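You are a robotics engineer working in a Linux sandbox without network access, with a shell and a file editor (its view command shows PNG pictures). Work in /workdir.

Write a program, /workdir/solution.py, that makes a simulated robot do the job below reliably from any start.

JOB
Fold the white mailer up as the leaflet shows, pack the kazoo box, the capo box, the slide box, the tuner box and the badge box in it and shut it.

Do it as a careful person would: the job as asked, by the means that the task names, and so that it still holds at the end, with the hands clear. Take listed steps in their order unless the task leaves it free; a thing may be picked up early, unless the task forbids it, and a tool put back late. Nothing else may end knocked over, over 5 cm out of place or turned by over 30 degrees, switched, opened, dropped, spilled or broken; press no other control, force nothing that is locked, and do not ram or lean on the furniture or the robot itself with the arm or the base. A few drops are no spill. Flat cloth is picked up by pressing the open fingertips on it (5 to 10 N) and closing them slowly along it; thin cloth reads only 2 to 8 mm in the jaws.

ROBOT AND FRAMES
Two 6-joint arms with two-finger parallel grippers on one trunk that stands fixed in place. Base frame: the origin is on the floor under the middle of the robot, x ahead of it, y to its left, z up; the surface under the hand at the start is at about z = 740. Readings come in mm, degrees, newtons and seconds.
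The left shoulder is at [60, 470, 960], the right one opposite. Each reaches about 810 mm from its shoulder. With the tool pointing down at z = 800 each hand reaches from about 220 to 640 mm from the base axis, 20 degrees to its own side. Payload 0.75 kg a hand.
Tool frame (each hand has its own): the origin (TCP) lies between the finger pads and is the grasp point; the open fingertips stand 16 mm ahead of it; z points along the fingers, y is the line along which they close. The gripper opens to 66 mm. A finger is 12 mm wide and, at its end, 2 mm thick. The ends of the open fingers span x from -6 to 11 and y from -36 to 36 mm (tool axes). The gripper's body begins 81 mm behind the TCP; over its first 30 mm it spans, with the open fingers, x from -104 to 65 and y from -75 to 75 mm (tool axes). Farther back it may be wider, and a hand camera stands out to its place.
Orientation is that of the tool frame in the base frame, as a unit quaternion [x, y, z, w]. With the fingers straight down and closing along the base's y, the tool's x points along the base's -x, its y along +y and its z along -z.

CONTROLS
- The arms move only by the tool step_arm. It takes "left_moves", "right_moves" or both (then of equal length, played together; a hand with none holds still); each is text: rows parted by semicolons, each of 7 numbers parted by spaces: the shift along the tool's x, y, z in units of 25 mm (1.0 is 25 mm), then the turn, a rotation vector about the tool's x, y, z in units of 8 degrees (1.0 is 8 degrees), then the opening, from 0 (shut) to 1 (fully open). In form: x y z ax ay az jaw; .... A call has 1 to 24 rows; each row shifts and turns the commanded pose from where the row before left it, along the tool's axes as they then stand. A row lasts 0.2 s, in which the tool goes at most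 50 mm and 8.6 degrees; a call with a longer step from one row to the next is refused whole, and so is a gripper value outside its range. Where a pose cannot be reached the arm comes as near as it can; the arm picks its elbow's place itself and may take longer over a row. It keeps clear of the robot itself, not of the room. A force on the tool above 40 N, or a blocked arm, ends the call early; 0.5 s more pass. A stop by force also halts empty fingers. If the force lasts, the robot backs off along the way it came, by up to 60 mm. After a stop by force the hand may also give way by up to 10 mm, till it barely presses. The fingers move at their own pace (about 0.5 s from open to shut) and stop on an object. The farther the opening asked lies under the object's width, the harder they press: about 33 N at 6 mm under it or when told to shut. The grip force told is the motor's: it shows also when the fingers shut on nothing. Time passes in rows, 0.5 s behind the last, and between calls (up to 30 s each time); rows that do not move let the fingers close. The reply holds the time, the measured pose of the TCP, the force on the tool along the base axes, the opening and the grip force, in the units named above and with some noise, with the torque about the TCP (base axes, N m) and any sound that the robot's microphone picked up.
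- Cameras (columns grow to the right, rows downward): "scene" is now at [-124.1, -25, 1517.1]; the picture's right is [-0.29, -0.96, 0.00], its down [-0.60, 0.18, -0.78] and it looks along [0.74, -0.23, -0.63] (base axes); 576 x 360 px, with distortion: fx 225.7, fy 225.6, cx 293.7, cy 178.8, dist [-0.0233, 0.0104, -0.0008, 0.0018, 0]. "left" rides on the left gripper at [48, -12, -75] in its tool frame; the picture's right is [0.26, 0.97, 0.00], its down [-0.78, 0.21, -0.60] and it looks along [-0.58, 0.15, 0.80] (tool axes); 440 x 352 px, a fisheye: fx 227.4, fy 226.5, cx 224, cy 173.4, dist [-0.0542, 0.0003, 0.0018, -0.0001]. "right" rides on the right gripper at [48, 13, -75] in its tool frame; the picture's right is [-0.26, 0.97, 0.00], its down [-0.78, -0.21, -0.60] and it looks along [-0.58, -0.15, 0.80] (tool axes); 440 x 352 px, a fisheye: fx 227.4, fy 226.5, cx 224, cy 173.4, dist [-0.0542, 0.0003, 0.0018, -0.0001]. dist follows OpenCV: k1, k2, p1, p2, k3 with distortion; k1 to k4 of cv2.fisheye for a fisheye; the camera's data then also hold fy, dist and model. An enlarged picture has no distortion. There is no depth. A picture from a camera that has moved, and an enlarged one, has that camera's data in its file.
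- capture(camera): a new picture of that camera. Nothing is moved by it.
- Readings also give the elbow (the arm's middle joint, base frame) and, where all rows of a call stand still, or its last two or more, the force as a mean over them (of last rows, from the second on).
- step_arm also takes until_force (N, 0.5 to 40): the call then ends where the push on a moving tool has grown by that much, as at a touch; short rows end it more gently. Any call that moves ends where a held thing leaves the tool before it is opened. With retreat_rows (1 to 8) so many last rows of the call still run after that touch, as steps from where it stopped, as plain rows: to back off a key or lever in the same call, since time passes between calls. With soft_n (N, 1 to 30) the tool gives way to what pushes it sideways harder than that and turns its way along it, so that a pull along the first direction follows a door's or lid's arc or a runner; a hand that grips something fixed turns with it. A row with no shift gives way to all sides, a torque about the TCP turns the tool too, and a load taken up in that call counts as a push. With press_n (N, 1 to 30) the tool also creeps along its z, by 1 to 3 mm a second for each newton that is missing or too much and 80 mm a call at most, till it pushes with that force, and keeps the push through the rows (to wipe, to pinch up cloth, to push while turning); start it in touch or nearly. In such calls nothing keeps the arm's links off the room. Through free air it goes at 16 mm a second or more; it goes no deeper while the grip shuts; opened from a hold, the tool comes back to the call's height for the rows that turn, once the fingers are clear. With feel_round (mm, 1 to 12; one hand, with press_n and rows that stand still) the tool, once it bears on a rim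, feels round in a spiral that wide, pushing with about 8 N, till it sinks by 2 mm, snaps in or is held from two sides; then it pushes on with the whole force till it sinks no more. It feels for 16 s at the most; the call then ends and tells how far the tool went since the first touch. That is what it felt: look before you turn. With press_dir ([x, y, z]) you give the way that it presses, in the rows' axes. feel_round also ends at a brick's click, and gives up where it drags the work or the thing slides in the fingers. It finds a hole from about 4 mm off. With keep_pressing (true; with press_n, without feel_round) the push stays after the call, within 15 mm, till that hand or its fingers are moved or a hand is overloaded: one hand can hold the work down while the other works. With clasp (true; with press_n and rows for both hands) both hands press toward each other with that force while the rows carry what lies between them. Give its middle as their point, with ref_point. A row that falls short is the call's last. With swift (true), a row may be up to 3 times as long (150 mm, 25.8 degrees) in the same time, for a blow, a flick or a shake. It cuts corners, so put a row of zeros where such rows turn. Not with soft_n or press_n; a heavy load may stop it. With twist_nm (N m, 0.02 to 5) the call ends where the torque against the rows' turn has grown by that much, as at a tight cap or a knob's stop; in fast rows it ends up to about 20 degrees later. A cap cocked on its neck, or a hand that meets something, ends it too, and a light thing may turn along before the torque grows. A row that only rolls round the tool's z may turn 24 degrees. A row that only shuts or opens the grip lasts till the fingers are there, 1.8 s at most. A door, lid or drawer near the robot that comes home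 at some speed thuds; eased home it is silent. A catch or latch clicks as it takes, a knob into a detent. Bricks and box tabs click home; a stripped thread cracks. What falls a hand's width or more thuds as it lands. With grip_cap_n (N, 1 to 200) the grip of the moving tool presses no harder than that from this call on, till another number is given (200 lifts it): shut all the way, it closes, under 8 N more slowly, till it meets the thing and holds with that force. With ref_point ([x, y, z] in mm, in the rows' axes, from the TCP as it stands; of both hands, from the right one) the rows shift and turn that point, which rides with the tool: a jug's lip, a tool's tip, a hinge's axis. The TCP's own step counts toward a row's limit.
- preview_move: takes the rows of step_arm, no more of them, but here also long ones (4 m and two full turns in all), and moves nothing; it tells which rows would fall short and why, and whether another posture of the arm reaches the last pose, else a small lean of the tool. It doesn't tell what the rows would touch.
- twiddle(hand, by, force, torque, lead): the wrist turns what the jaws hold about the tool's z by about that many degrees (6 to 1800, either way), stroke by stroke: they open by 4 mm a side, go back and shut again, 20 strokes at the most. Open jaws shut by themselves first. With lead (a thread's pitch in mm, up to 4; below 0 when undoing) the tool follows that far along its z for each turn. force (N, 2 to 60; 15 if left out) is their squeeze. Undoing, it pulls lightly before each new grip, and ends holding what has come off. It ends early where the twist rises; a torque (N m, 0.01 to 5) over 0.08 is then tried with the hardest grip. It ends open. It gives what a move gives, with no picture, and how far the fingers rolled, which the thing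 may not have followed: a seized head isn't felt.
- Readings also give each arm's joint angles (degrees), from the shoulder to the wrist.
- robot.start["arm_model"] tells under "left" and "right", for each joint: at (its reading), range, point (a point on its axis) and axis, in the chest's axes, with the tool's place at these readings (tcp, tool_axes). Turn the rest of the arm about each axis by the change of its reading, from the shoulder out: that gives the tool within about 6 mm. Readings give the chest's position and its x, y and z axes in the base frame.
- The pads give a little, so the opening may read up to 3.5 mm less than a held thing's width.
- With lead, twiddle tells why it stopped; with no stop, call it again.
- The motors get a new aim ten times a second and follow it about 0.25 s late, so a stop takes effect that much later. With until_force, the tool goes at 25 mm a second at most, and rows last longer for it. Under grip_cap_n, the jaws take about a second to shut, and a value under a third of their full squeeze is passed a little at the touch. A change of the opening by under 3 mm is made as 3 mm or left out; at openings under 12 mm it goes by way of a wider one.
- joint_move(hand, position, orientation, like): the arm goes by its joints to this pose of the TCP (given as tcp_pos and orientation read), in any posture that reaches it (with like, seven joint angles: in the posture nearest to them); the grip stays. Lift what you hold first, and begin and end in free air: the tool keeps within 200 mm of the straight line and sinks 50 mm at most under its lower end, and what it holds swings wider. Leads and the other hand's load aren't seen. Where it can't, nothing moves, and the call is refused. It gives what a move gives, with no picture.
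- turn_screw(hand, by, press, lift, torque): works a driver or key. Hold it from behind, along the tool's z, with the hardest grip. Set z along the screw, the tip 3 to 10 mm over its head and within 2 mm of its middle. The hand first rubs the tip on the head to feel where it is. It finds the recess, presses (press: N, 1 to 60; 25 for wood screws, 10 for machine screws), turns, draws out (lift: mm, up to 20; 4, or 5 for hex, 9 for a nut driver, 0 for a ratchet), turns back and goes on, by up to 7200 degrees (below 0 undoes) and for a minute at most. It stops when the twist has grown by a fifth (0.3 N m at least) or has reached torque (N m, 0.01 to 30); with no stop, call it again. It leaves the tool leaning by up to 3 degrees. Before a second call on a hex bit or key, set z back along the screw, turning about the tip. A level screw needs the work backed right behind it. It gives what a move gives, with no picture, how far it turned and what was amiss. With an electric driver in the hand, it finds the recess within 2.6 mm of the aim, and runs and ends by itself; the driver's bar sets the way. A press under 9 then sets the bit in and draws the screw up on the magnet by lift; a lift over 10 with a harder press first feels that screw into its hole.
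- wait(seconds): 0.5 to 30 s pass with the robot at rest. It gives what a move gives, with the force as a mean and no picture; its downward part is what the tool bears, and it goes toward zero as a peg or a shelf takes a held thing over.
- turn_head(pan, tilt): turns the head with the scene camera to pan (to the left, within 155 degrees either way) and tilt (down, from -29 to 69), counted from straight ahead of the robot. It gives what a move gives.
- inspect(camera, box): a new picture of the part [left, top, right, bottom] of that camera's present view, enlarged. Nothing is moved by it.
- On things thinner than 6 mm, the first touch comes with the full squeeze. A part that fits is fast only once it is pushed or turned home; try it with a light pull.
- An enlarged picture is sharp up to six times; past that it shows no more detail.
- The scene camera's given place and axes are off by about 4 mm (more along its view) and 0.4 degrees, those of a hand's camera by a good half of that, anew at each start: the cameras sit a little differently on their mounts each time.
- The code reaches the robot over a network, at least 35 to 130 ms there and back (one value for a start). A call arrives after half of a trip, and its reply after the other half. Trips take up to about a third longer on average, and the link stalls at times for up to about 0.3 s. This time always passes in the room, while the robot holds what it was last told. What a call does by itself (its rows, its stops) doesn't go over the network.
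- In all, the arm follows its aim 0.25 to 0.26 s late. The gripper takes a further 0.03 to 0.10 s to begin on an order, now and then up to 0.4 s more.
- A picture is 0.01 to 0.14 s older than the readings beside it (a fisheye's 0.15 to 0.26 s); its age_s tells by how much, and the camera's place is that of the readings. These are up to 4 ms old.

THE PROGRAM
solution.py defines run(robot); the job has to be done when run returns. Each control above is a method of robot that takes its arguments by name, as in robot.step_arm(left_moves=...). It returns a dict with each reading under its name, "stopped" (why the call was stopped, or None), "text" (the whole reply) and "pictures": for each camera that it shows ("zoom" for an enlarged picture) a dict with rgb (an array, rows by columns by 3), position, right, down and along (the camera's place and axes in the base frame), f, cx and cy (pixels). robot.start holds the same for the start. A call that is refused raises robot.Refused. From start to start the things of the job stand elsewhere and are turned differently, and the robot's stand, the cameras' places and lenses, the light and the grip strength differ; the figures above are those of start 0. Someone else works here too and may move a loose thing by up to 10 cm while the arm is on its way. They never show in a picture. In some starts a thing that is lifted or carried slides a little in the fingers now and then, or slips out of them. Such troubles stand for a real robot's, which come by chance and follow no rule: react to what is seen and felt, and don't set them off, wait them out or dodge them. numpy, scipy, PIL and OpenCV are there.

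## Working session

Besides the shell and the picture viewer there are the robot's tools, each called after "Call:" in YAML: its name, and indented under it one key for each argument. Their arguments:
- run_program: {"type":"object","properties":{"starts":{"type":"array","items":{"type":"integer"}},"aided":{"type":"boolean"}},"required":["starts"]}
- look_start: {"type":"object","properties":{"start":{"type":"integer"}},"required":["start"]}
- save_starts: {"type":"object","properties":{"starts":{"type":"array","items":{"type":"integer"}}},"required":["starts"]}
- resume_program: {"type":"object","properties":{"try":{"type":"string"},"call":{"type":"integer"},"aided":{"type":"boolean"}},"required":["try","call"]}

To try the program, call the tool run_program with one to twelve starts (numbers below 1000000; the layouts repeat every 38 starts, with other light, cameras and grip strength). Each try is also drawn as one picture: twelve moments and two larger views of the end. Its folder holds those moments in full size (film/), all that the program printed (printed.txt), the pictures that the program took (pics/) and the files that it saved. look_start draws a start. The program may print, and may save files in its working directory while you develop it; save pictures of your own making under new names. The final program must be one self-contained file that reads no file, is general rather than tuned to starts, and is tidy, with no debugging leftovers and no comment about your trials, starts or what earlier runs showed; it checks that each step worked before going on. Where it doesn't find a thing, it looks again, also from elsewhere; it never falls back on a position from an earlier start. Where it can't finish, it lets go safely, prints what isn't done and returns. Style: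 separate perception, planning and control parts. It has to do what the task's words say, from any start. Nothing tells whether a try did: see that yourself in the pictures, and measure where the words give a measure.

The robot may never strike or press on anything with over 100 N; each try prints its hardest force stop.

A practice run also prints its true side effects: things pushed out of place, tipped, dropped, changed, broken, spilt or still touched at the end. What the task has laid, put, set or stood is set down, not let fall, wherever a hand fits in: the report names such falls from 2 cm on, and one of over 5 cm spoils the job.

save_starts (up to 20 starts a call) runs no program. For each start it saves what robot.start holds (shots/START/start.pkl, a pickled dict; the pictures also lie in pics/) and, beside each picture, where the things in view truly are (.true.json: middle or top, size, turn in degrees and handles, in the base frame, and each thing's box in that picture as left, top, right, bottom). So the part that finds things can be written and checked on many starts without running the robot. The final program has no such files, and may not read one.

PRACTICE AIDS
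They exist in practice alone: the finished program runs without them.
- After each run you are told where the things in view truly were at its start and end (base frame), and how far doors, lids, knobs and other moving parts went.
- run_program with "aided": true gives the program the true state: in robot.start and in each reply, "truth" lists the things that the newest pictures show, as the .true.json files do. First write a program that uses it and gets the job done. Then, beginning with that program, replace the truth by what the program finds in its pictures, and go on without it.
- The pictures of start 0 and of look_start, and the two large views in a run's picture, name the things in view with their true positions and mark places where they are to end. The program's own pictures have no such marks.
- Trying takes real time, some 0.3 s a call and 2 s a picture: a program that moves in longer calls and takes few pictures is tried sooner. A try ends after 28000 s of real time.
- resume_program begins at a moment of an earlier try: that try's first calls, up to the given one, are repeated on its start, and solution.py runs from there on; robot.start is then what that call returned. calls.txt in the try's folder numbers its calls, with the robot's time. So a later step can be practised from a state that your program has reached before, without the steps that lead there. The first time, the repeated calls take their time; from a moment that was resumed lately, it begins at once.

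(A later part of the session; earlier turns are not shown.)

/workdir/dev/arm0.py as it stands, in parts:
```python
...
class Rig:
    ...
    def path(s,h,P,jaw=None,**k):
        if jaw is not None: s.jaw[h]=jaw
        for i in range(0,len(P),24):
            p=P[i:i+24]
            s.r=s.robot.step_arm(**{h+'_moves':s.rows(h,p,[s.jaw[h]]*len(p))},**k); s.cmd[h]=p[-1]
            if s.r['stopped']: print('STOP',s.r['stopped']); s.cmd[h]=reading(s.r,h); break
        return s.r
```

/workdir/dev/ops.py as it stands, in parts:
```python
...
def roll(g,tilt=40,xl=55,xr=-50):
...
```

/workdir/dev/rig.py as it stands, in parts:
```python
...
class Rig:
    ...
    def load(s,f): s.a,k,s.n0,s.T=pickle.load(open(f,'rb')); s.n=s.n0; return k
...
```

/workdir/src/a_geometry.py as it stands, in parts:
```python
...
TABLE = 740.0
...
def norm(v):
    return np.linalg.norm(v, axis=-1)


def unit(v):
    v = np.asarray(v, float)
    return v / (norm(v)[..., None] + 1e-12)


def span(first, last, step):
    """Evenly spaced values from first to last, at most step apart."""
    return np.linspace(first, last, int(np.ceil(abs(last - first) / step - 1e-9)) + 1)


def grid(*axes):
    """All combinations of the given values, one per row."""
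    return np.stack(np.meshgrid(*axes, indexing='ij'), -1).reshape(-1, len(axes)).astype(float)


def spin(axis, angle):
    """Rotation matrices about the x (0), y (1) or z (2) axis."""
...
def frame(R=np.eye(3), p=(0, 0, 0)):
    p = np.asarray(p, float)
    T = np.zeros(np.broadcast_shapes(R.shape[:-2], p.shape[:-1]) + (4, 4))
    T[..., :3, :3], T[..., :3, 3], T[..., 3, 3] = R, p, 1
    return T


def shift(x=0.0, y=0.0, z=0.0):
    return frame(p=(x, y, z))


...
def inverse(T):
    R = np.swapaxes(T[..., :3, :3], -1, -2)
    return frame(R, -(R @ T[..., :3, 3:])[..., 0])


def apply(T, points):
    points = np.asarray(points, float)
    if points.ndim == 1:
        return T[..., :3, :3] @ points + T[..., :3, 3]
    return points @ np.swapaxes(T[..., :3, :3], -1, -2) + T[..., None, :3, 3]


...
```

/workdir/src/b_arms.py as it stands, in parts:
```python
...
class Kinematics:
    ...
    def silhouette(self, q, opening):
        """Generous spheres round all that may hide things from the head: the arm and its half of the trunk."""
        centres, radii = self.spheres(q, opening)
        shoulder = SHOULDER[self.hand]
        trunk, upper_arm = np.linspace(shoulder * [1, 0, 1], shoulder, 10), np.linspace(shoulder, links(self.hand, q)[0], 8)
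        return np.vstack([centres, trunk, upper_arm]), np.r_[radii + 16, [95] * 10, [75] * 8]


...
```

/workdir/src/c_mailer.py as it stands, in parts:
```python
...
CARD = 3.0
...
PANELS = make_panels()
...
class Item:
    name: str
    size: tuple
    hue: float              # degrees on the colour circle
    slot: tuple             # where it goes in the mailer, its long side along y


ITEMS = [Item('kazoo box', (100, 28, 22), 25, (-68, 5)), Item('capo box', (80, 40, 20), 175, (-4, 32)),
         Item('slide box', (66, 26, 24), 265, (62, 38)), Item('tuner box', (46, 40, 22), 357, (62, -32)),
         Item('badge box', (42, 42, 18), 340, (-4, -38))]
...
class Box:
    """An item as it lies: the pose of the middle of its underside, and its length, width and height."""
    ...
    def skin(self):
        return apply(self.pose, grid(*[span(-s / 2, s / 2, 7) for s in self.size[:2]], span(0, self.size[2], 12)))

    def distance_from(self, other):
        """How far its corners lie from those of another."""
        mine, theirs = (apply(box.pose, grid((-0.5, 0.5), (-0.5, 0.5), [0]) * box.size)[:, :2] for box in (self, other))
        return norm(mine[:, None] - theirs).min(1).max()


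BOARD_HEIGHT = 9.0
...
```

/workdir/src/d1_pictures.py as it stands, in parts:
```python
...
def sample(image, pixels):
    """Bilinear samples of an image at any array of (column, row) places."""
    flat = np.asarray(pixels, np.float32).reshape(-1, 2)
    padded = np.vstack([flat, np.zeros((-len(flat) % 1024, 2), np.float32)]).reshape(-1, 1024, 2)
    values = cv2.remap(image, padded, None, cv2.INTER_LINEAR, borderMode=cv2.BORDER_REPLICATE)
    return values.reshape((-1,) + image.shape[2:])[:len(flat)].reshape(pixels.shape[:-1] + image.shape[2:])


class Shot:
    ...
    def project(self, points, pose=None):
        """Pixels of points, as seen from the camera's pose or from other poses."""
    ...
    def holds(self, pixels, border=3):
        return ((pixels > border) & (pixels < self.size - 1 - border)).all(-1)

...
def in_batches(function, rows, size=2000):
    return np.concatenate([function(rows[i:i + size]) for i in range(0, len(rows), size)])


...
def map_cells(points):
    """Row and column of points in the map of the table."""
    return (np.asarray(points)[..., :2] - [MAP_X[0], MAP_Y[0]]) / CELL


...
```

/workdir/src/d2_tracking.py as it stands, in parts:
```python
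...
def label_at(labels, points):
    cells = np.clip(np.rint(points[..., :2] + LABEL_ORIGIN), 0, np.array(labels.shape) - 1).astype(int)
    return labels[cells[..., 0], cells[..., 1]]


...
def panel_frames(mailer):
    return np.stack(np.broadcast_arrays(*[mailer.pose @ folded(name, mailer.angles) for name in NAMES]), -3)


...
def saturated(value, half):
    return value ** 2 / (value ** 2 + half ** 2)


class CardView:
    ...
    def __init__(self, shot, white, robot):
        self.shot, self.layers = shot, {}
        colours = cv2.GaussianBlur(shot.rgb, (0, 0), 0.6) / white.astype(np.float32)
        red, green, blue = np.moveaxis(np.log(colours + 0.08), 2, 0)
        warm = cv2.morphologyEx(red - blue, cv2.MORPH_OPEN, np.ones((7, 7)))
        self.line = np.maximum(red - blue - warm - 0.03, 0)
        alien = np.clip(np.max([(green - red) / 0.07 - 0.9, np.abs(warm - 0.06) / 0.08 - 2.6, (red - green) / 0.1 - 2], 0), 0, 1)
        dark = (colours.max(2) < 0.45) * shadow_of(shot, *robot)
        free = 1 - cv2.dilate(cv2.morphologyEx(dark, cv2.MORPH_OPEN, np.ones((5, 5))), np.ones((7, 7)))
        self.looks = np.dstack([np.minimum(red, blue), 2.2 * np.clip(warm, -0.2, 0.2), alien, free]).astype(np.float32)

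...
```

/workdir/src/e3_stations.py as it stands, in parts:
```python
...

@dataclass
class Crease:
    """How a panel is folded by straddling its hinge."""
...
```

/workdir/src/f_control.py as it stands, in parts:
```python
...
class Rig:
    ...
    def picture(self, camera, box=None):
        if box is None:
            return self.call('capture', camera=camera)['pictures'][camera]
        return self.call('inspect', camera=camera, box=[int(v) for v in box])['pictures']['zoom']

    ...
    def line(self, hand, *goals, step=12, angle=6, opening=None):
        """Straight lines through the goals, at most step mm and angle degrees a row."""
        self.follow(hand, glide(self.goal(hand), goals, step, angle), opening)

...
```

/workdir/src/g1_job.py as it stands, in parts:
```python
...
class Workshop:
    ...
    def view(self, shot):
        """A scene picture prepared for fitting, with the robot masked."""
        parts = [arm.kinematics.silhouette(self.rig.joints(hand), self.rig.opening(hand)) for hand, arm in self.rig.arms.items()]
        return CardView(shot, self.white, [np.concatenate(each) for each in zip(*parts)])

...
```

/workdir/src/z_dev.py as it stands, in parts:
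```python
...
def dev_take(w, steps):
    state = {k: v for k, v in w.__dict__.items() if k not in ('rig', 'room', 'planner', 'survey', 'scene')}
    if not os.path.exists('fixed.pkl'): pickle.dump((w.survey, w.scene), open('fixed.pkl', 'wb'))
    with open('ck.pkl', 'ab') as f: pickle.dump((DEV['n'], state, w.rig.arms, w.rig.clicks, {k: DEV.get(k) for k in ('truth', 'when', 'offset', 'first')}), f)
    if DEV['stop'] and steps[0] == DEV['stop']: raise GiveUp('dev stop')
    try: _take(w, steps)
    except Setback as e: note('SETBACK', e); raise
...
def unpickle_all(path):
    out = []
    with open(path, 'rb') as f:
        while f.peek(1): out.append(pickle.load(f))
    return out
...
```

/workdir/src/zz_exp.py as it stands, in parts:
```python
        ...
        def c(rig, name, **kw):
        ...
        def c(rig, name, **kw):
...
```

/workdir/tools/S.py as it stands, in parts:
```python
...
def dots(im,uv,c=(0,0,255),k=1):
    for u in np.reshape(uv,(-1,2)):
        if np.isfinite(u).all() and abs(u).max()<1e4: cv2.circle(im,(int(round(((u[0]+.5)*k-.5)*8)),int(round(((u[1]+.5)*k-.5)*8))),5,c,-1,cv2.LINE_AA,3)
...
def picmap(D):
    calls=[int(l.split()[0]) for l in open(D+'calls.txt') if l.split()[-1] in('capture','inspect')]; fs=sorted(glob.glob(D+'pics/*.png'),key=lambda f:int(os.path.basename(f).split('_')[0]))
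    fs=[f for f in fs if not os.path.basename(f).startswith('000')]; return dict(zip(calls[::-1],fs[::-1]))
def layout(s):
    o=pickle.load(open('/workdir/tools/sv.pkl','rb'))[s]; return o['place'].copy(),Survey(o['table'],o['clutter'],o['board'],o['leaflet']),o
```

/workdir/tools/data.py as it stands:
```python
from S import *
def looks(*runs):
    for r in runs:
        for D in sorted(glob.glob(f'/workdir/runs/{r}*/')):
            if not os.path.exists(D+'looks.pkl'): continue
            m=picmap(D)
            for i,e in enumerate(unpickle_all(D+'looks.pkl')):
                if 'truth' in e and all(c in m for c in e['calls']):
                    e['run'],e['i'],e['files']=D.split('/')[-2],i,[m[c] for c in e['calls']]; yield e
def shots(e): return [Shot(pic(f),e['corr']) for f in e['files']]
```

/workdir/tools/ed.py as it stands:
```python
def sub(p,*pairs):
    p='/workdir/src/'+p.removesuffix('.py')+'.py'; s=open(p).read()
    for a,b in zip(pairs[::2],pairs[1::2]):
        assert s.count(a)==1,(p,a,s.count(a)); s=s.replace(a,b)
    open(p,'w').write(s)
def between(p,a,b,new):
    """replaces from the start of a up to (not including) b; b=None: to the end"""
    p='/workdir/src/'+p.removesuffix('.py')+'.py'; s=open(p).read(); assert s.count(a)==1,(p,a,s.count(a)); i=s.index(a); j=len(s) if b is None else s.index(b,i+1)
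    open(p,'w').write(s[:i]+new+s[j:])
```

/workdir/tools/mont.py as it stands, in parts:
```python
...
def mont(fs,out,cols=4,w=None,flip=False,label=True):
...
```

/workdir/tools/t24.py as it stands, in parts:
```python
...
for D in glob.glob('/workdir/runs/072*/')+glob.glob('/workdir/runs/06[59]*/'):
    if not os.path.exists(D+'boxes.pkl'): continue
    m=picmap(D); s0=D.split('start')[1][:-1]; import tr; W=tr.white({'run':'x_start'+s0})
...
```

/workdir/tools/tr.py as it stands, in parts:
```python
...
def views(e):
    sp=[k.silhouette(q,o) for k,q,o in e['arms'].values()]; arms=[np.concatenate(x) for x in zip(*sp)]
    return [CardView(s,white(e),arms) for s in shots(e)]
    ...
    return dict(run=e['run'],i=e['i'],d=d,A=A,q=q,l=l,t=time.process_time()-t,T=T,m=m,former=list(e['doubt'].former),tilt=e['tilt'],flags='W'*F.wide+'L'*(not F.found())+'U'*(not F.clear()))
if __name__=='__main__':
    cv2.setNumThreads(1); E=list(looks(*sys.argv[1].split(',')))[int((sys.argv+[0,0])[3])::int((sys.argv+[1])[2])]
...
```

View /workdir/view/a.png

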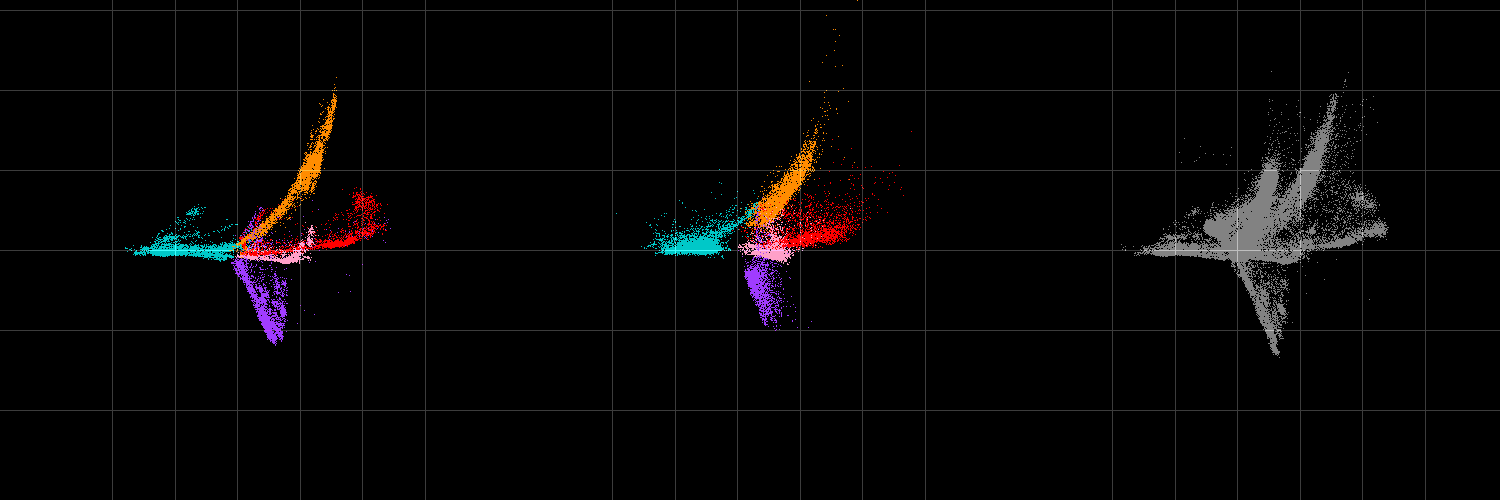

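```bash
cd /workdir/tools; export OMP_NUM_THREADS=1; cat > ../src/d3_boxes.py <<'E'
# ======================================================================================================
# Perception: the boxes
# ======================================================================================================
# A tint is a range of colours, given by two pairs of log(red / green) and log(green / blue).

GREY, WOOD, FELT, BLUE = ((0, 0), (0.1, 0.08)), ((0.15, 0.25), (0.3, 0.8)), ((-0.15, 0.1), (-0.3, 0.22)), ((-0.2, -0.25), (-0.7, -0.6))
CUBE_EDGES = np.array([np.roll([0, a, b], axis) for axis in range(3) for a in (-1, 1) for b in (-1, 1)], float)
CUBE_CORNERS = grid(*[(-0.5, 0.5)] * 3)


def tint_mask(shot, white, tint):
    """How surely each pixel is nearer to one tint than to all others, from 0 to 1."""
    chroma = -np.diff(np.log(cv2.GaussianBlur(shot.rgb, (0, 0), 0.7) / white + 0.03), axis=2)

    def distance(first, last):
        along = np.subtract(last, first)
        return norm(chroma - first - np.clip((chroma - first) @ along / (along @ along), 0, 1)[..., None] * along)

    others = [other for other in (GREY, WOOD, FELT, BLUE, *(item.tint for item in ITEMS)) if other != tint]
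    return np.clip(0.5 + (np.min([distance(*other) for other in others], 0) - distance(*tint)) / 0.15, 0, 1).astype(np.float32)


def panels_before(shot, mailer, point):
    """The pixels in which the mailer's panels would hide things near a point."""
    mask = np.zeros(shot.rgb.shape[:2], np.uint8)
    for panel, pose in zip(PANELS.values(), panel_frames(mailer)):
        if np.prod(apply(inverse(pose), [point, shot.pose[:3, 3]])[:, 2]) < 0:
            corners = shot.project(apply(pose, np.c_[panel.outline, np.full(len(panel.outline), CARD / 2)]))
            cv2.fillPoly(mask, [np.clip(corners, -1e4, 1e4).astype(np.int32)], 1)
    return cv2.dilate(mask, np.ones((7, 7)))


class BoxFinder:
    """Finds an item in a picture by its tint and its silhouette."""
    STACKED = 21.0          # height of a box that another may have fallen on

    def __init__(self, view, item, mailer, board):
        self.shot, self.item, self.mailer, self.board = view.shot, item, mailer, board
        self.mask, self.free = tint_mask(view.shot, view.white, item.tint), view.looks[..., 3]
        self.eye, self.layers = view.shot.pose[:3, 3], {}

    def floor(self, point):
        """The height of what lies under a point."""
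        if label_at(LABELS, apply(inverse(self.mailer.pose), point)) == 0:
            return TABLE + CARD
        return TABLE + BOARD_HEIGHT * self.board[tuple(np.clip(map_cells(point), 0, np.array(self.board.shape) - 1).astype(int))]

    def seeds(self):
        """Points at half a box's height behind the largest patches of the tint."""
        patches = cv2.morphologyEx((self.mask * self.free > 0.5).astype(np.uint8), cv2.MORPH_OPEN, np.ones((3, 3)))
        _, _, stats, centres = cv2.connectedComponentsWithStats(cv2.morphologyEx(patches, cv2.MORPH_CLOSE, np.ones((7, 7))))
        points = grid(span(100, 1000, 4), span(-900, 700, 4), [TABLE + 16])
        pixels, seeds = self.shot.project(points), []
        for label in 1 + np.argsort(-stats[1:, cv2.CC_STAT_AREA])[:4]:
            point = points[norm(pixels - centres[label]).argmin()]
            if 250 < stats[label, cv2.CC_STAT_AREA] * (norm(point - self.eye) / self.shot.picture['f']) ** 2 < 9000:
                seeds.append(point)
        return seeds

    def poses(self, rows, size, floor):
        """Poses of the box's middle for rows of x, y, yaw and two tilts, with its lowest corner on the floor."""
        R = spin(2, rows[:, 2]) @ spin(0, rows[:, 3]) @ spin(1, rows[:, 4])
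        return frame(R, np.c_[rows[:, :2], floor + np.abs(R[:, 2]) @ size / 2])

    def agreement(self, poses, size, free, reach):
        """For each pose, the shares of the silhouette that part the tint from other colours, and that are in view."""
        along = 1 - np.abs(CUBE_EDGES)
        points = (CUBE_EDGES[:, None] / 2 + along[:, None] * span(-0.42, 0.42, 0.14)[:, None]) * size
        shows = (apply(inverse(poses), self.eye)[:, None] * CUBE_EDGES > size / 2).sum(-1) == 1
        pixels = self.shot.project(apply(poses, points.reshape(-1, 3))).reshape(len(poses), 12, -1, 2)
        chords = (pixels[:, :, -1] - pixels[:, :, 0])[:, :, None]
        normals = unit(chords[..., ::-1] * [1, -1])
        normals = normals * np.sign(((pixels - pixels.mean((1, 2), keepdims=True)) * normals).sum(-1, keepdims=True))
        if reach not in self.layers:
            self.layers[reach] = cv2.GaussianBlur(cv2.morphologyEx(self.mask, cv2.MORPH_CLOSE, np.ones((5, 5))), (0, 0), reach / 2)
        inside, outside = (sample(self.layers[reach], pixels + side * reach * normals) for side in (-1, 1))
        weights = norm(chords) * shows[..., None]
        weights = weights / weights.sum((1, 2), keepdims=True)
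        known = sample(free, pixels) * self.shot.holds(pixels)
        return ((inside - outside) * known * weights).mean(2).sum(1), (known * weights).mean(2).sum(1)

    def fit(self, seed, size, floor, tilts):
        """The best pose near a seed, how well it agrees with what is in view, and the share that is in view."""
        free = self.free * (1 - panels_before(self.shot, self.mailer, seed))
        scale = self.shot.picture['f'] / norm(seed - self.eye)
        middle = seed + (self.eye - seed) * (floor + size[2] / 2 - seed[2]) / (self.eye - seed)[2]
        rows = grid(span(-14, 14, 7), span(-14, 14, 7), span(0, 165, 15), tilts, tilts) + np.r_[middle[:2], 0, 0, 0]
        for step in (4, 2, 1, 0.5):
            merits = in_batches(lambda some: self.agreement(self.poses(some, size, floor), size, free, 1.2 + step * scale)[0], rows)
            changes = grid(*[(-1, 0, 1)] * 3, *[np.sign(tilts)] * 2) * [step, step, 1.8 * step, 2.5 * step, 2.5 * step]
            rows = (rows[np.argsort(-merits)[:6], None] + changes).reshape(-1, 5)
        poses = self.poses(rows, size, floor)
        merits, shares = self.agreement(poses, size, free, 1.6)
        best = merits.argmax()
        return poses[best] @ shift(z=-size[2] / 2), merits[best] / (shares[best] + 0.03), shares[best]

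    def find(self):
        """The box as it lies: flat on its floor if that fits well, else on its side, stacked or tilted; or None."""
        flat, found = np.array(self.item.size, float), []
        sizes = [size for size in (flat, flat[[0, 2, 1]], flat[[1, 2, 0]]) if size[2] < 47]
        level, tilted = (0,), (-22, 0, 22)
        for ways in ([(flat, 0, level, 0)], [(size, 0, level, 0.05) for size in sizes[1:]]
                     + [(flat, self.STACKED, level, 0.1), (flat, 0, tilted, 0.12)]):
            for seed, (size, rise, tilts, oddness) in itertools.product(self.seeds(), ways):
                pose, merit, share = self.fit(seed, size, self.floor(seed) + rise, tilts)
                if merit > 0.45 and share > 0.35:
                    found.append((merit - oddness, Box(self.item, pose, size)))
            if any(merit > 0.72 for merit, _ in found):
                break
        self.merit = max([merit for merit, _ in found], default=0)
        return max(found, key=lambda each: each[0])[1] if found else None
E
python3 - <<'E'
from ed import *
between('c_mailer',"ITEMS = [Item(","@dataclass\nclass Box","""ITEMS = [Item('kazoo box', (100, 28, 22), ((0.55, 0.45), (0.85, 1.3)), (-68, 5)),
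         Item('capo box', (80, 40, 20), ((-0.42, 0), (-1.2, 0.05)), (-4, 32)),
         Item('slide box', (66, 26, 24), ((0.22, -0.3), (0.36, -0.7)), (62, 38)),
         Item('tuner box', (46, 40, 22), ((0.82, 0.06), (1.4, 0.35)), (62, -32)),
         Item('badge box', (42, 42, 18), ((0.36, -0.05), (0.58, 0.03)), (-4, -38))]


""")
sub('c_mailer',"    hue: float              # degrees on the colour circle\n","    tint: tuple\n")
sub('d2_tracking',"self.shot, self.layers = shot, {}","self.shot, self.white, self.layers = shot, white, {}")
E
cat > tb.py <<'E'
from tr import *
def boxes(*runs):
    for r in runs:
        for D in sorted(glob.glob(f'/workdir/runs/{r}*/')):
            if not os.path.exists(D+'boxes.pkl'): continue
            m=picmap(D); fx=D+'fixed.pkl'; sv=pickle.load(open(fx,'rb'))[0] if os.path.exists(fx) else layout(int(D.split('start')[1][:-1]))[1]
            for i,e in enumerate(unpickle_all(D+'boxes.pkl')):
                if 'truth' in e and e['until'] in m: e.update(run=D.split('/')[-2],i=i,files=[m[e['until']]],board=sv.board); yield e
def bfit(e):
    t=time.process_time(); v=views(e)[0]; F=BoxFinder(v,[i for i in ITEMS if i.name==e['item']][0],e['mailer'],e['board']); b=F.find(); T=e['truth']
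    im=v.shot.rgb[...,::-1].astype('u1').copy(); c=v.shot.project(T.pose[:3,3]+Z*10).astype(int)
    if b: dots(im,v.shot.project(apply(b.pose,(CUBE_CORNERS+[0,0,.5])*b.size)),(0,255,0))
    im=cv2.copyMakeBorder(im,100,100,110,110,0)[max(c[1],0):c[1]+200,max(c[0],0):c[0]+220]; cv2.putText(im,'%s %d %.2f'%(e['run'][9:],e['i'],F.merit),(2,12),0,.45,(0,255,255))
    return e['run'],e['i'],e['item'],b and b.distance_from(T),b and (b.pose-T.pose)[:3,3],F.merit,time.process_time()-t,im,b and (b.size[2]!=T.size[2] or b.pose[2,2]<.999)
if __name__=='__main__':
    cv2.setNumThreads(1); E=list(boxes(*sys.argv[1].split(',')))
    with mp.Pool(2) as P: R=P.map(bfit,E,2)
    ok=[r for r in R if r[3] is not None]; print(len(R),len(ok),'t %.1f'%np.mean([r[6] for r in R]),'dist',np.percentile([r[3] for r in ok],[50,90,100]),'bias',np.median([r[4] for r in ok],0))
    for it in ITEMS: print(it.name,np.percentile([r[5] for r in ok if r[2]==it.name],[0,10,50]).round(2).tolist())
    bad=[r for r in R if r[3] is None or r[3]>4.5 or r[8]]; print(len(bad),[(r[0][9:],r[1],r[2][:3],r[3] and round(r[3]),r[8]) for r in bad[:24]])
    if bad: mont([r[7] for r in bad[:24]],'/workdir/view/a.png',8)
E
python3 tb.py 072,06
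```

```text
95 91 t 0.2 dist [ 2.3 14.8 20.8] bias [-0.8  0.7  0. ]
kazoo box [0.49, 0.66, 0.83]
capo box [0.53, 0.55, 0.59]
slide box [0.53, 0.57, 0.69]
tuner box [0.46, 0.54, 0.64]
badge box [0.66, 0.7, 0.83]
42 [('0', 1, 'cap', 17, np.True_), ('0', 2, 'sli', 8, np.True_), ('0', 3, 'tun', 10, np.True_), ('0', 7, 'cap', 17, np.True_), ('0', 9, 'cap', 18, np.True_), ('0', 10, 'sli', 7, np.True_), ('0', 11, 'sli', 2, np.True_), ('0', 15, 'tun', 9, np.True_), ('0', 16, 'tun', 9, np.True_), ('0', 23, 'bad', 15, np.False_), ('0', 25, 'cap', 19, np.True_), ('11', 1, 'cap', 8, np.True_), ('11', 2, 'sli', 5, np.True_), ('11', 11, 'cap', 13, np.True_), ('11', 12, 'cap', 12, np.True_), ('11', 15, 'cap', 21, np.True_), ('11', 16, 'sli', 6, np.True_), ('11', 17, 'sli', 6, np.True_), ('11', 21, 'tun', 9, np.True_), ('11', 22, 'tun', 9, np.True_), ('11', 30, 'kaz', 6, np.True_), ('11', 31, 'cap', 18, np.True_), ('21', 1, 'cap', 8, np.True_), ('21', 2, 'sli', 7, np.True_)]
```

View /workdir/view/a.png

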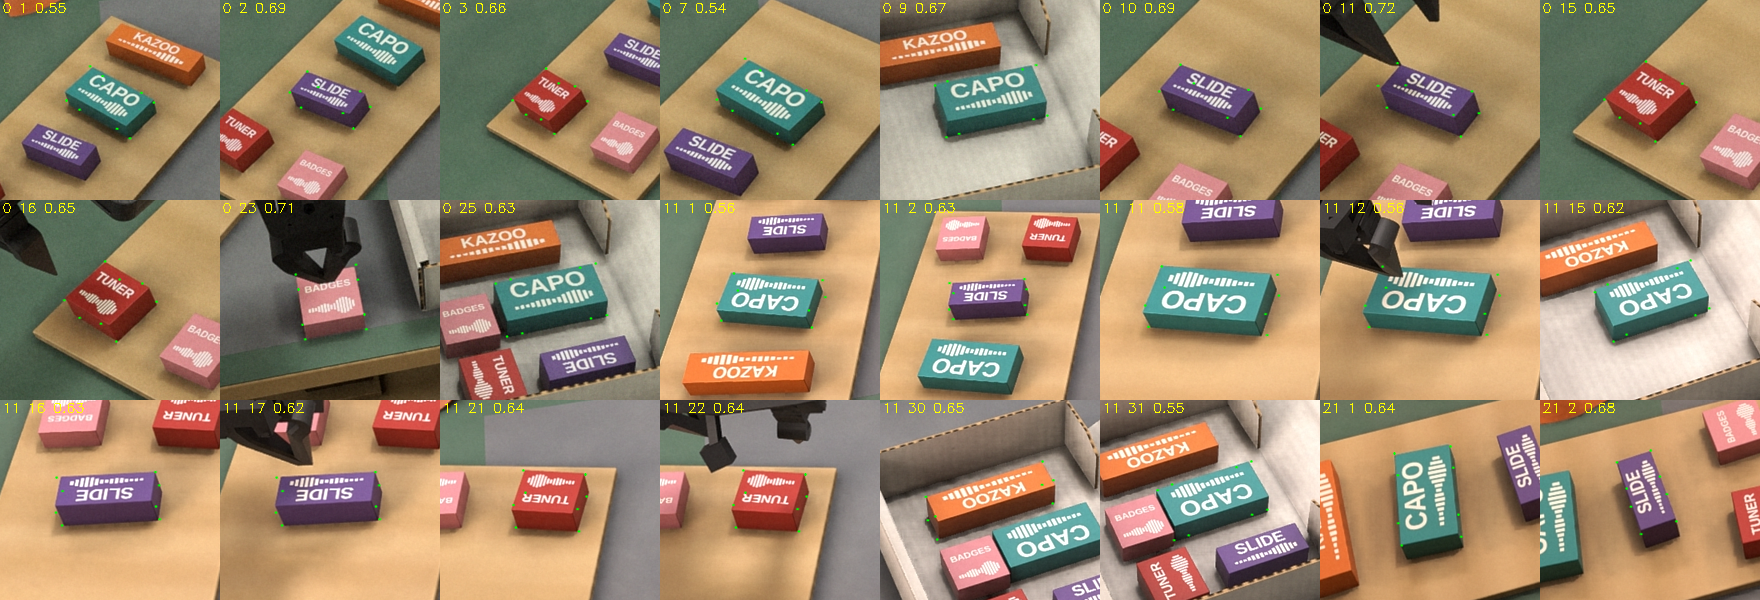

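```bash
cd /workdir/tools; export OMP_NUM_THREADS=1; cat > t25.py <<'E'
from tb import *
E={(e['run'],e['i']):e for e in boxes('072')}; ims=[]
for s,i in ((0,1),(0,2),(0,3),(0,25),(11,11),(11,16),(11,21),(21,1)):
    e=E[f'072_start{s}',i]; v=views(e)[0]; F=BoxFinder(v,[k for k in ITEMS if k.name==e['item']][0],e['mailer'],e['board']); T=e['truth']; c=v.shot.project(T.pose[:3,3]+Z*10).astype(int)
    im=cv2.resize(np.dstack([F.mask*255]*3).astype('u1'),None,fx=3,fy=3,interpolation=0); h=cv2.convexHull((v.shot.project(apply(T.pose,(CUBE_CORNERS+[0,0,.5])*T.size))*3+1).astype('i4')); cv2.polylines(im,[h],True,(0,0,255))
    ims.append(cv2.copyMakeBorder(im,150,150,200,200,0)[3*c[1]:3*c[1]+300,3*c[0]:3*c[0]+400])
mont(ims,'/workdir/view/a.png',4)
E
python3 t25.py
```

```text
(no output)
```

View /workdir/view/a.png

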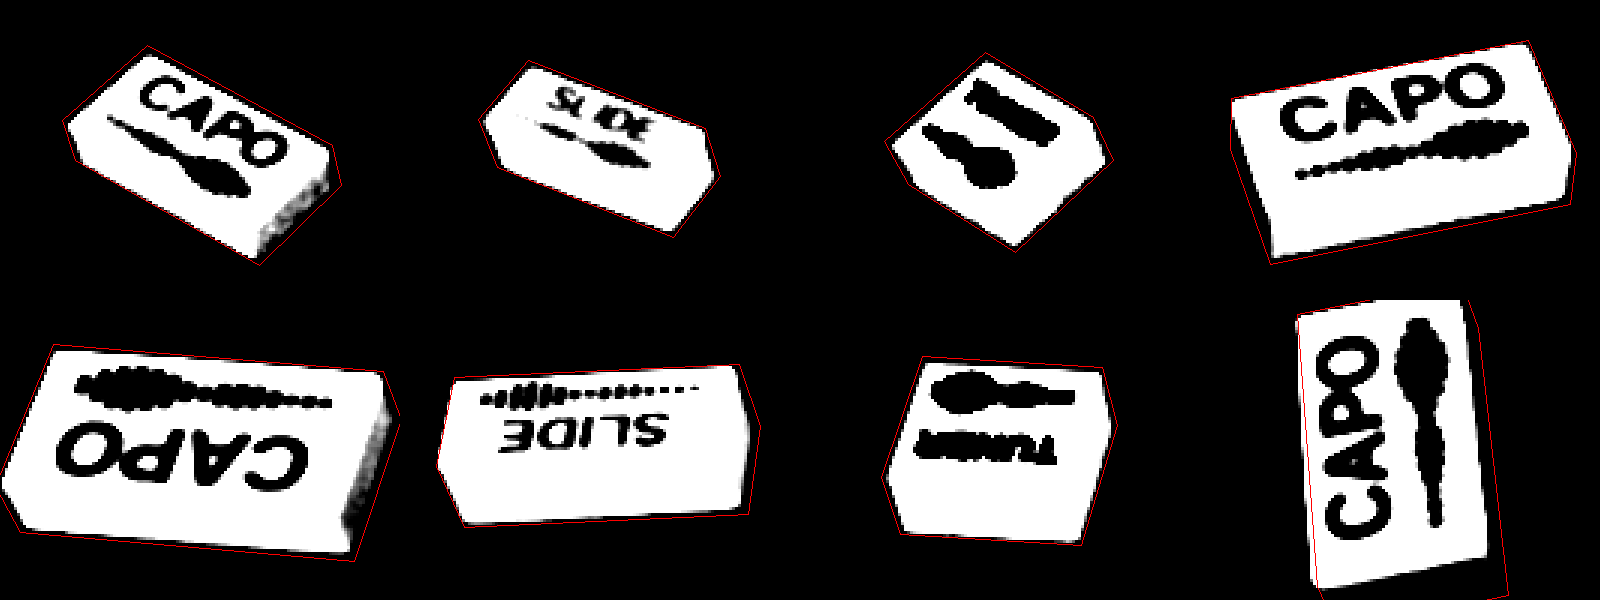

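```bash
cd /workdir/tools; export OMP_NUM_THREADS=1; python3 - <<'E'
from ed import *
sub('c_mailer',"((-0.42, 0), (-1.2, 0.05))","((-0.36, 0.27), (-0.42, 0), (-1.2, 0.05))")
sub('d3_boxes',"given by two pairs of","given by a line through pairs of",
"GREY, WOOD, FELT, BLUE = ((0, 0), (0.1, 0.08)), ((0.15, 0.25), (0.3, 0.8)), ((-0.15, 0.1), (-0.3, 0.22)), ((-0.2, -0.25), (-0.7, -0.6))",
"""SURROUNDINGS = {'felt, grey and wood': ((-0.21, 0.15), (0, 0), (0.15, 0.25), (0.3, 0.8)),
                'shaded card': ((0, 0), (0.12, 0.08)), 'blue cloth': ((-0.2, -0.25), (-0.7, -0.6))}""",
"""    def distance(first, last):
        along = np.subtract(last, first)
        return norm(chroma - first - np.clip((chroma - first) @ along / (along @ along), 0, 1)[..., None] * along)

    others = [other for other in (GREY, WOOD, FELT, BLUE, *(item.tint for item in ITEMS)) if other != tint]
    return np.clip(0.5 + (np.min([distance(*other) for other in others], 0) - distance(*tint)) / 0.15, 0, 1).astype(np.float32)
""","""    def distance(*tints):
        pieces = [(first, np.subtract(last, first)) for line in tints for first, last in zip(line, line[1:])]
        return np.min([norm(chroma - first - np.clip((chroma - first) @ along / (along @ along), 0, 1)[..., None] * along)
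                       for first, along in pieces], 0)

    others = [*SURROUNDINGS.values(), *(item.tint for item in ITEMS if item.tint != tint)]
    return np.clip(0.5 + (distance(*others) - distance(tint)) / 0.12, 0, 1).astype(np.float32)
""","""            self.layers[reach] = cv2.GaussianBlur(cv2.morphologyEx(self.mask, cv2.MORPH_CLOSE, np.ones((5, 5))), (0, 0), reach / 2)
""","""            self.layers[reach] = cv2.GaussianBlur(self.solid, (0, 0), reach / 2)
""","""        self.eye, self.layers =""","""        specks = cv2.morphologyEx(self.mask, cv2.MORPH_OPEN, np.ones((2, 2)))
        self.solid = cv2.erode(cv2.dilate(self.mask, np.ones((13, 13))), np.ones((11, 11)))
        self.eye, self.layers =""","        specks = cv2.morphologyEx(self.mask, cv2.MORPH_OPEN, np.ones((2, 2)))\n","")
E
python3 tb.py 072,06
```

```text
95 90 t 0.2 dist [  1.6  15.6 402.2] bias [-0.2  0.3  0. ]
kazoo box [0.65, 0.7, 0.76]
capo box [0.71, 0.73, 0.81]
slide box [0.55, 0.63, 0.76]
tuner box [0.52, 0.58, 0.84]
badge box [0.37, 0.58, 0.73]
28 [('0', 0, 'kaz', 402, np.False_), ('0', 12, 'sli', 16, np.False_), ('0', 13, 'sli', 16, np.False_), ('0', 22, 'bad', 8, np.True_), ('0', 23, 'bad', 10, np.True_), ('11', 0, 'kaz', 15, np.False_), ('11', 5, 'kaz', 5, np.True_), ('11', 18, 'sli', 13, np.False_), ('11', 19, 'sli', 14, np.False_), ('11', 28, 'bad', 16, np.False_), ('11', 29, 'bad', 16, np.False_), ('11', 34, 'bad', 17, np.False_), ('21', 0, 'kaz', 3, np.True_), ('21', 2, 'sli', 7, np.True_), ('21', 4, 'bad', 16, np.False_), ('21', 5, 'kaz', 3, np.True_), ('21', 6, 'kaz', None, None), ('21', 7, 'kaz', None, None), ('21', 11, 'cap', None, None), ('21', 12, 'cap', None, None), ('21', 15, 'sli', None, None), ('21', 16, 'sli', 10, np.True_), ('21', 17, 'sli', 9, np.True_), ('21', 18, 'sli',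 6, np.True_)]
```

View /workdir/view/a.png

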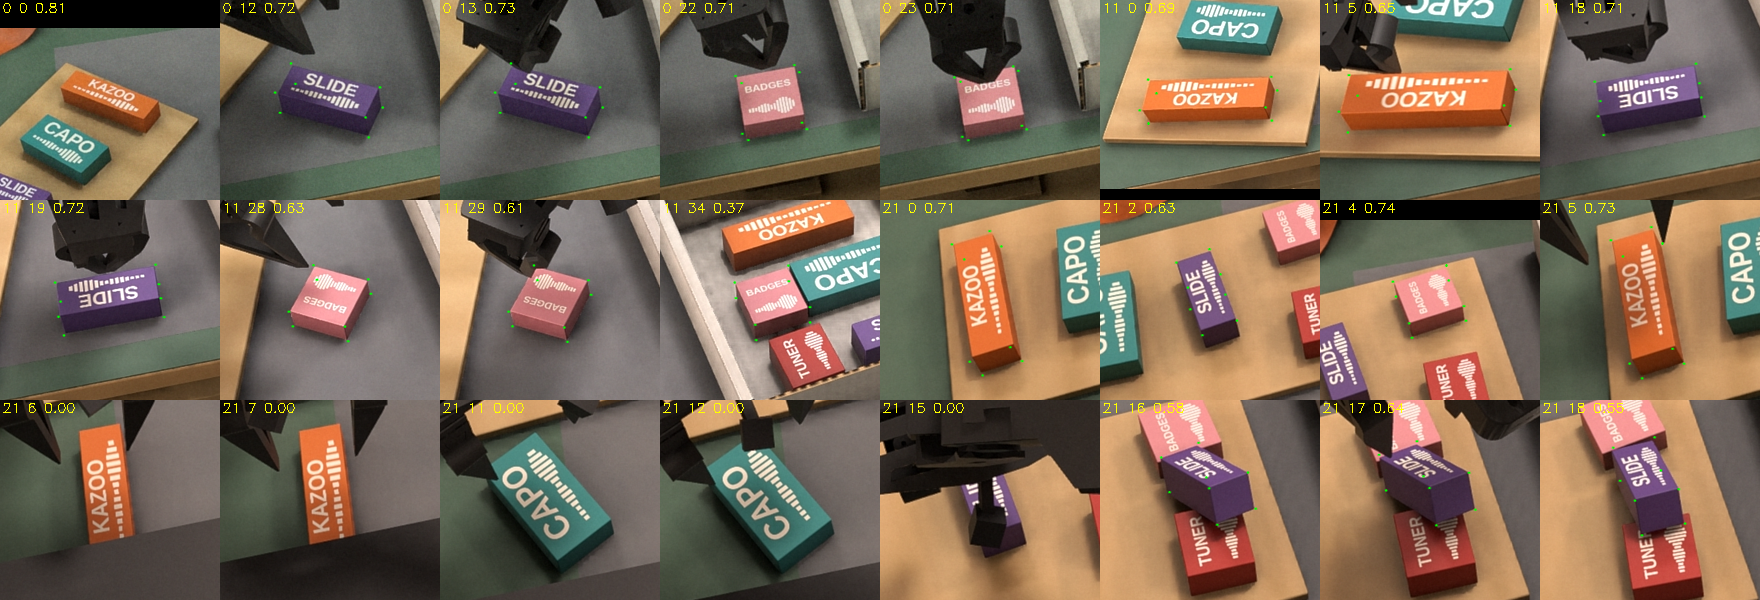

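```bash
cd /workdir/tools; export OMP_NUM_THREADS=1; python3 - <<'E'
from ed import *
between('d3_boxes','class BoxFinder:',None,'''class BoxFinder:
    """Finds an item in a picture by its tint and its edges."""

    def __init__(self, view, item, mailer, board, others):
        self.shot, self.item, self.mailer, self.board, self.others = view.shot, item, mailer, board, others
        mask = tint_mask(view.shot, view.white, item.tint)
        self.patches = cv2.morphologyEx((mask > 0.5).astype(np.uint8), cv2.MORPH_OPEN, np.ones((3, 3)))
        self.free = np.maximum(view.looks[..., 3], cv2.dilate(self.patches, np.ones((5, 5))) * self.lit(view))
        self.solid = cv2.morphologyEx(mask, cv2.MORPH_CLOSE, np.ones((11, 11)))
        self.tones = np.log(cv2.GaussianBlur(view.shot.rgb, (0, 0), 0.7) + 25)
        self.eye, self.layers = view.shot.pose[:3, 3], {}

    def floors(self, point):
        """The heights on which a box near a point may rest: the ground there, and the tops of other boxes."""
        cell = tuple(np.clip(map_cells(point), 0, np.array(self.board.shape) - 1).astype(int))
        in_tray = label_at(LABELS, apply(inverse(self.mailer.pose), point)) == 0
        tops = [other.skin()[:, 2].max() for other in self.others if norm((other.skin() - point)[:, :2]).min() < 25]
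        return [TABLE + (CARD if in_tray else BOARD_HEIGHT * self.board[cell])] + sorted(tops)[-1:]

    def seeds(self):
        """Points at half a box's height behind the largest patches of the tint."""
        _, _, stats, centres = cv2.connectedComponentsWithStats(cv2.morphologyEx(self.patches, cv2.MORPH_CLOSE, np.ones((7, 7))))
        points = grid(span(100, 1000, 4), span(-900, 700, 4), [TABLE + 16])
        pixels, seeds = self.shot.project(points), []
        for label in 1 + np.argsort(-stats[1:, cv2.CC_STAT_AREA])[:4]:
            point = points[norm(pixels - centres[label]).argmin()]
            if 250 < stats[label, cv2.CC_STAT_AREA] * (norm(point - self.eye) / self.shot.picture['f']) ** 2 < 9000:
                seeds.append(point)
        return seeds

    def poses(self, rows, size, floor):
        """Poses of the box's middle for rows of x, y, yaw and two tilts, with its lowest corner on the floor."""
        R = spin(2, rows[:, 2]) @ spin(0, rows[:, 3]) @ spin(1, rows[:, 4])
        return frame(R, np.c_[rows[:, :2], floor + np.abs(R[:, 2]) @ size / 2])

    def agreement(self, poses, size, free, slack):
        """For each pose: how well its edges agree with the picture, from 0 to 1, and the share that is in view."""
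        points = (CUBE_EDGES[:, None] / 2 + (1 - np.abs(CUBE_EDGES))[:, None] * span(-0.42, 0.42, 0.14)[:, None]) * size
        faces = (apply(inverse(poses), self.eye)[:, None] * CUBE_EDGES > size / 2).sum(-1)[..., None]
        pixels = self.shot.project(apply(poses, points.reshape(-1, 3))).reshape(len(poses), 12, -1, 2)
        chords = (pixels[:, :, -1] - pixels[:, :, 0])[:, :, None]
        normals = unit(chords[..., ::-1] * [1, -1])
        normals = normals * np.sign(((pixels - pixels.mean((1, 2), keepdims=True)) * normals).sum(-1, keepdims=True))
        if slack not in self.layers:
            self.layers[slack] = cv2.GaussianBlur(self.solid, (0, 0), 0.7 + slack / 2)
        inside, outside = (sample(self.layers[slack], pixels + reach * normals) for reach in (-2.8 - slack, 2 + slack))
        contrast = saturated(norm(sample(self.tones, pixels + normals) - sample(self.tones, pixels - normals)), 0.25)
        crisp = 0.4 * (slack < 2)
        values = np.where(faces == 1, (1 - crisp) * (inside - outside) + crisp * contrast, np.minimum(contrast + 0.4, 1))
        weights = norm(chords) * ((faces == 1) + crisp * (faces == 2)) * np.ones(pixels.shape[2])
        known = weights * sample(free, pixels) * self.shot.holds(pixels) / weights.sum((1, 2), keepdims=True)
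        return (values * known).sum((1, 2)), known.sum((1, 2))

    def fit(self, seed, size, floor, tilts):
        """The best pose near a seed, and its merit."""
        free = self.free * (1 - panels_before(self.shot, self.mailer, seed))
        scale = self.shot.picture['f'] / norm(seed - self.eye)
        middle = seed + (self.eye - seed) * (floor + size[2] / 2 - seed[2]) / (self.eye - seed)[2]
        rows = grid(span(-14, 14, 7), span(-14, 14, 7), span(0, 165, 15), tilts, tilts) + np.r_[middle[:2], 0, 0, 0]
        for step in (4, 2, 1, 0.5, 0.5):
            slack = int(step * scale)
            merits = in_batches(lambda some: self.agreement(self.poses(some, size, floor), size, free, slack)[0], rows)
            changes = grid(*[(-1, 0, 1)] * 3, *[np.sign(tilts)] * 2) * [step, step, 1.8 * step, 2.5 * step, 2.5 * step]
            rows = (rows[np.argsort(-merits)[:6], None] + changes).reshape(-1, 5)
        poses = self.poses(rows, size, floor)
        merits, shares = self.agreement(poses, size, free, 0)
        best = merits.argmax()
        return poses[best] @ shift(z=-size[2] / 2), merits[best] / (0.7 * shares[best] + 0.3)

    def find(self):
        """The box as it lies, and the merit of that fit. Lying flat on the ground is taken as the likeliest."""
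        flat, found = np.array(self.item.size, float), [(None, 0.0)]
        sides = [size for size in (flat[[0, 2, 1]], flat[[1, 2, 0]]) if size[2] < 47]
        for seed in self.seeds():
            ground, *tops = self.floors(seed)
            ways = ([(flat, ground, (0,), 0)] + [(size, ground, (0,), 0.05) for size in sides]
                    + [(flat, top, (0,), 0.05) for top in tops] + [(flat, ground, (-24, 0, 24), 0.13 - 0.05 * len(tops))])
            for size, floor, tilts, oddness in ways:
                if max(merit for _, merit in found) < 0.9 - oddness:
                    pose, merit = self.fit(seed, size, floor, tilts)
                    found.append((Box(self.item, pose, size), merit - oddness))
        return max(found, key=lambda each: each[1])
''')
sub('d3_boxes',"cv2.dilate(self.patches, np.ones((5, 5))) * self.lit(view))","self.patches)")
E
python3 - <<'E'
s=open('tb.py').read()
s=s.replace("e['board']); b=F.find();","e['board'],[b for n,b in e['boxes'].items() if n!=e['item']]); b,F.merit=F.find();")
s=s.replace("bad=[r for r in R if r[3] is None or r[3]>4.5 or r[8]]","bad=[r for r in R if r[3] is None or r[3]>4 or r[8] or r[5]<.62]")
open('tb.py','w').write(s)
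E
python3 tb.py 072,06
```

```text
95 95 t 0.2 dist [ 1.2  2.2 31.2] bias [0.  0.4 0. ]
kazoo box [0.64, 0.79, 0.87]
capo box [0.69, 0.75, 0.83]
slide box [0.42, 0.71, 0.8]
tuner box [0.58, 0.59, 0.84]
badge box [0.65, 0.76, 0.82]
11 [('0', 19, 'tun', 1, np.False_), ('0', 27, 'tun', 2, np.False_), ('11', 33, 'tun', 1, np.False_), ('21', 7, 'kaz', 28, np.False_), ('21', 15, 'sli', 31, np.True_), ('21', 16, 'sli', 10, np.True_), ('21', 17, 'sli', 11, np.True_), ('21', 18, 'sli', 6, np.True_), ('21', 19, 'sli', 8, np.True_), ('21', 23, 'tun', 1, np.False_), ('21', 29, 'tun', 1, np.False_)]
```

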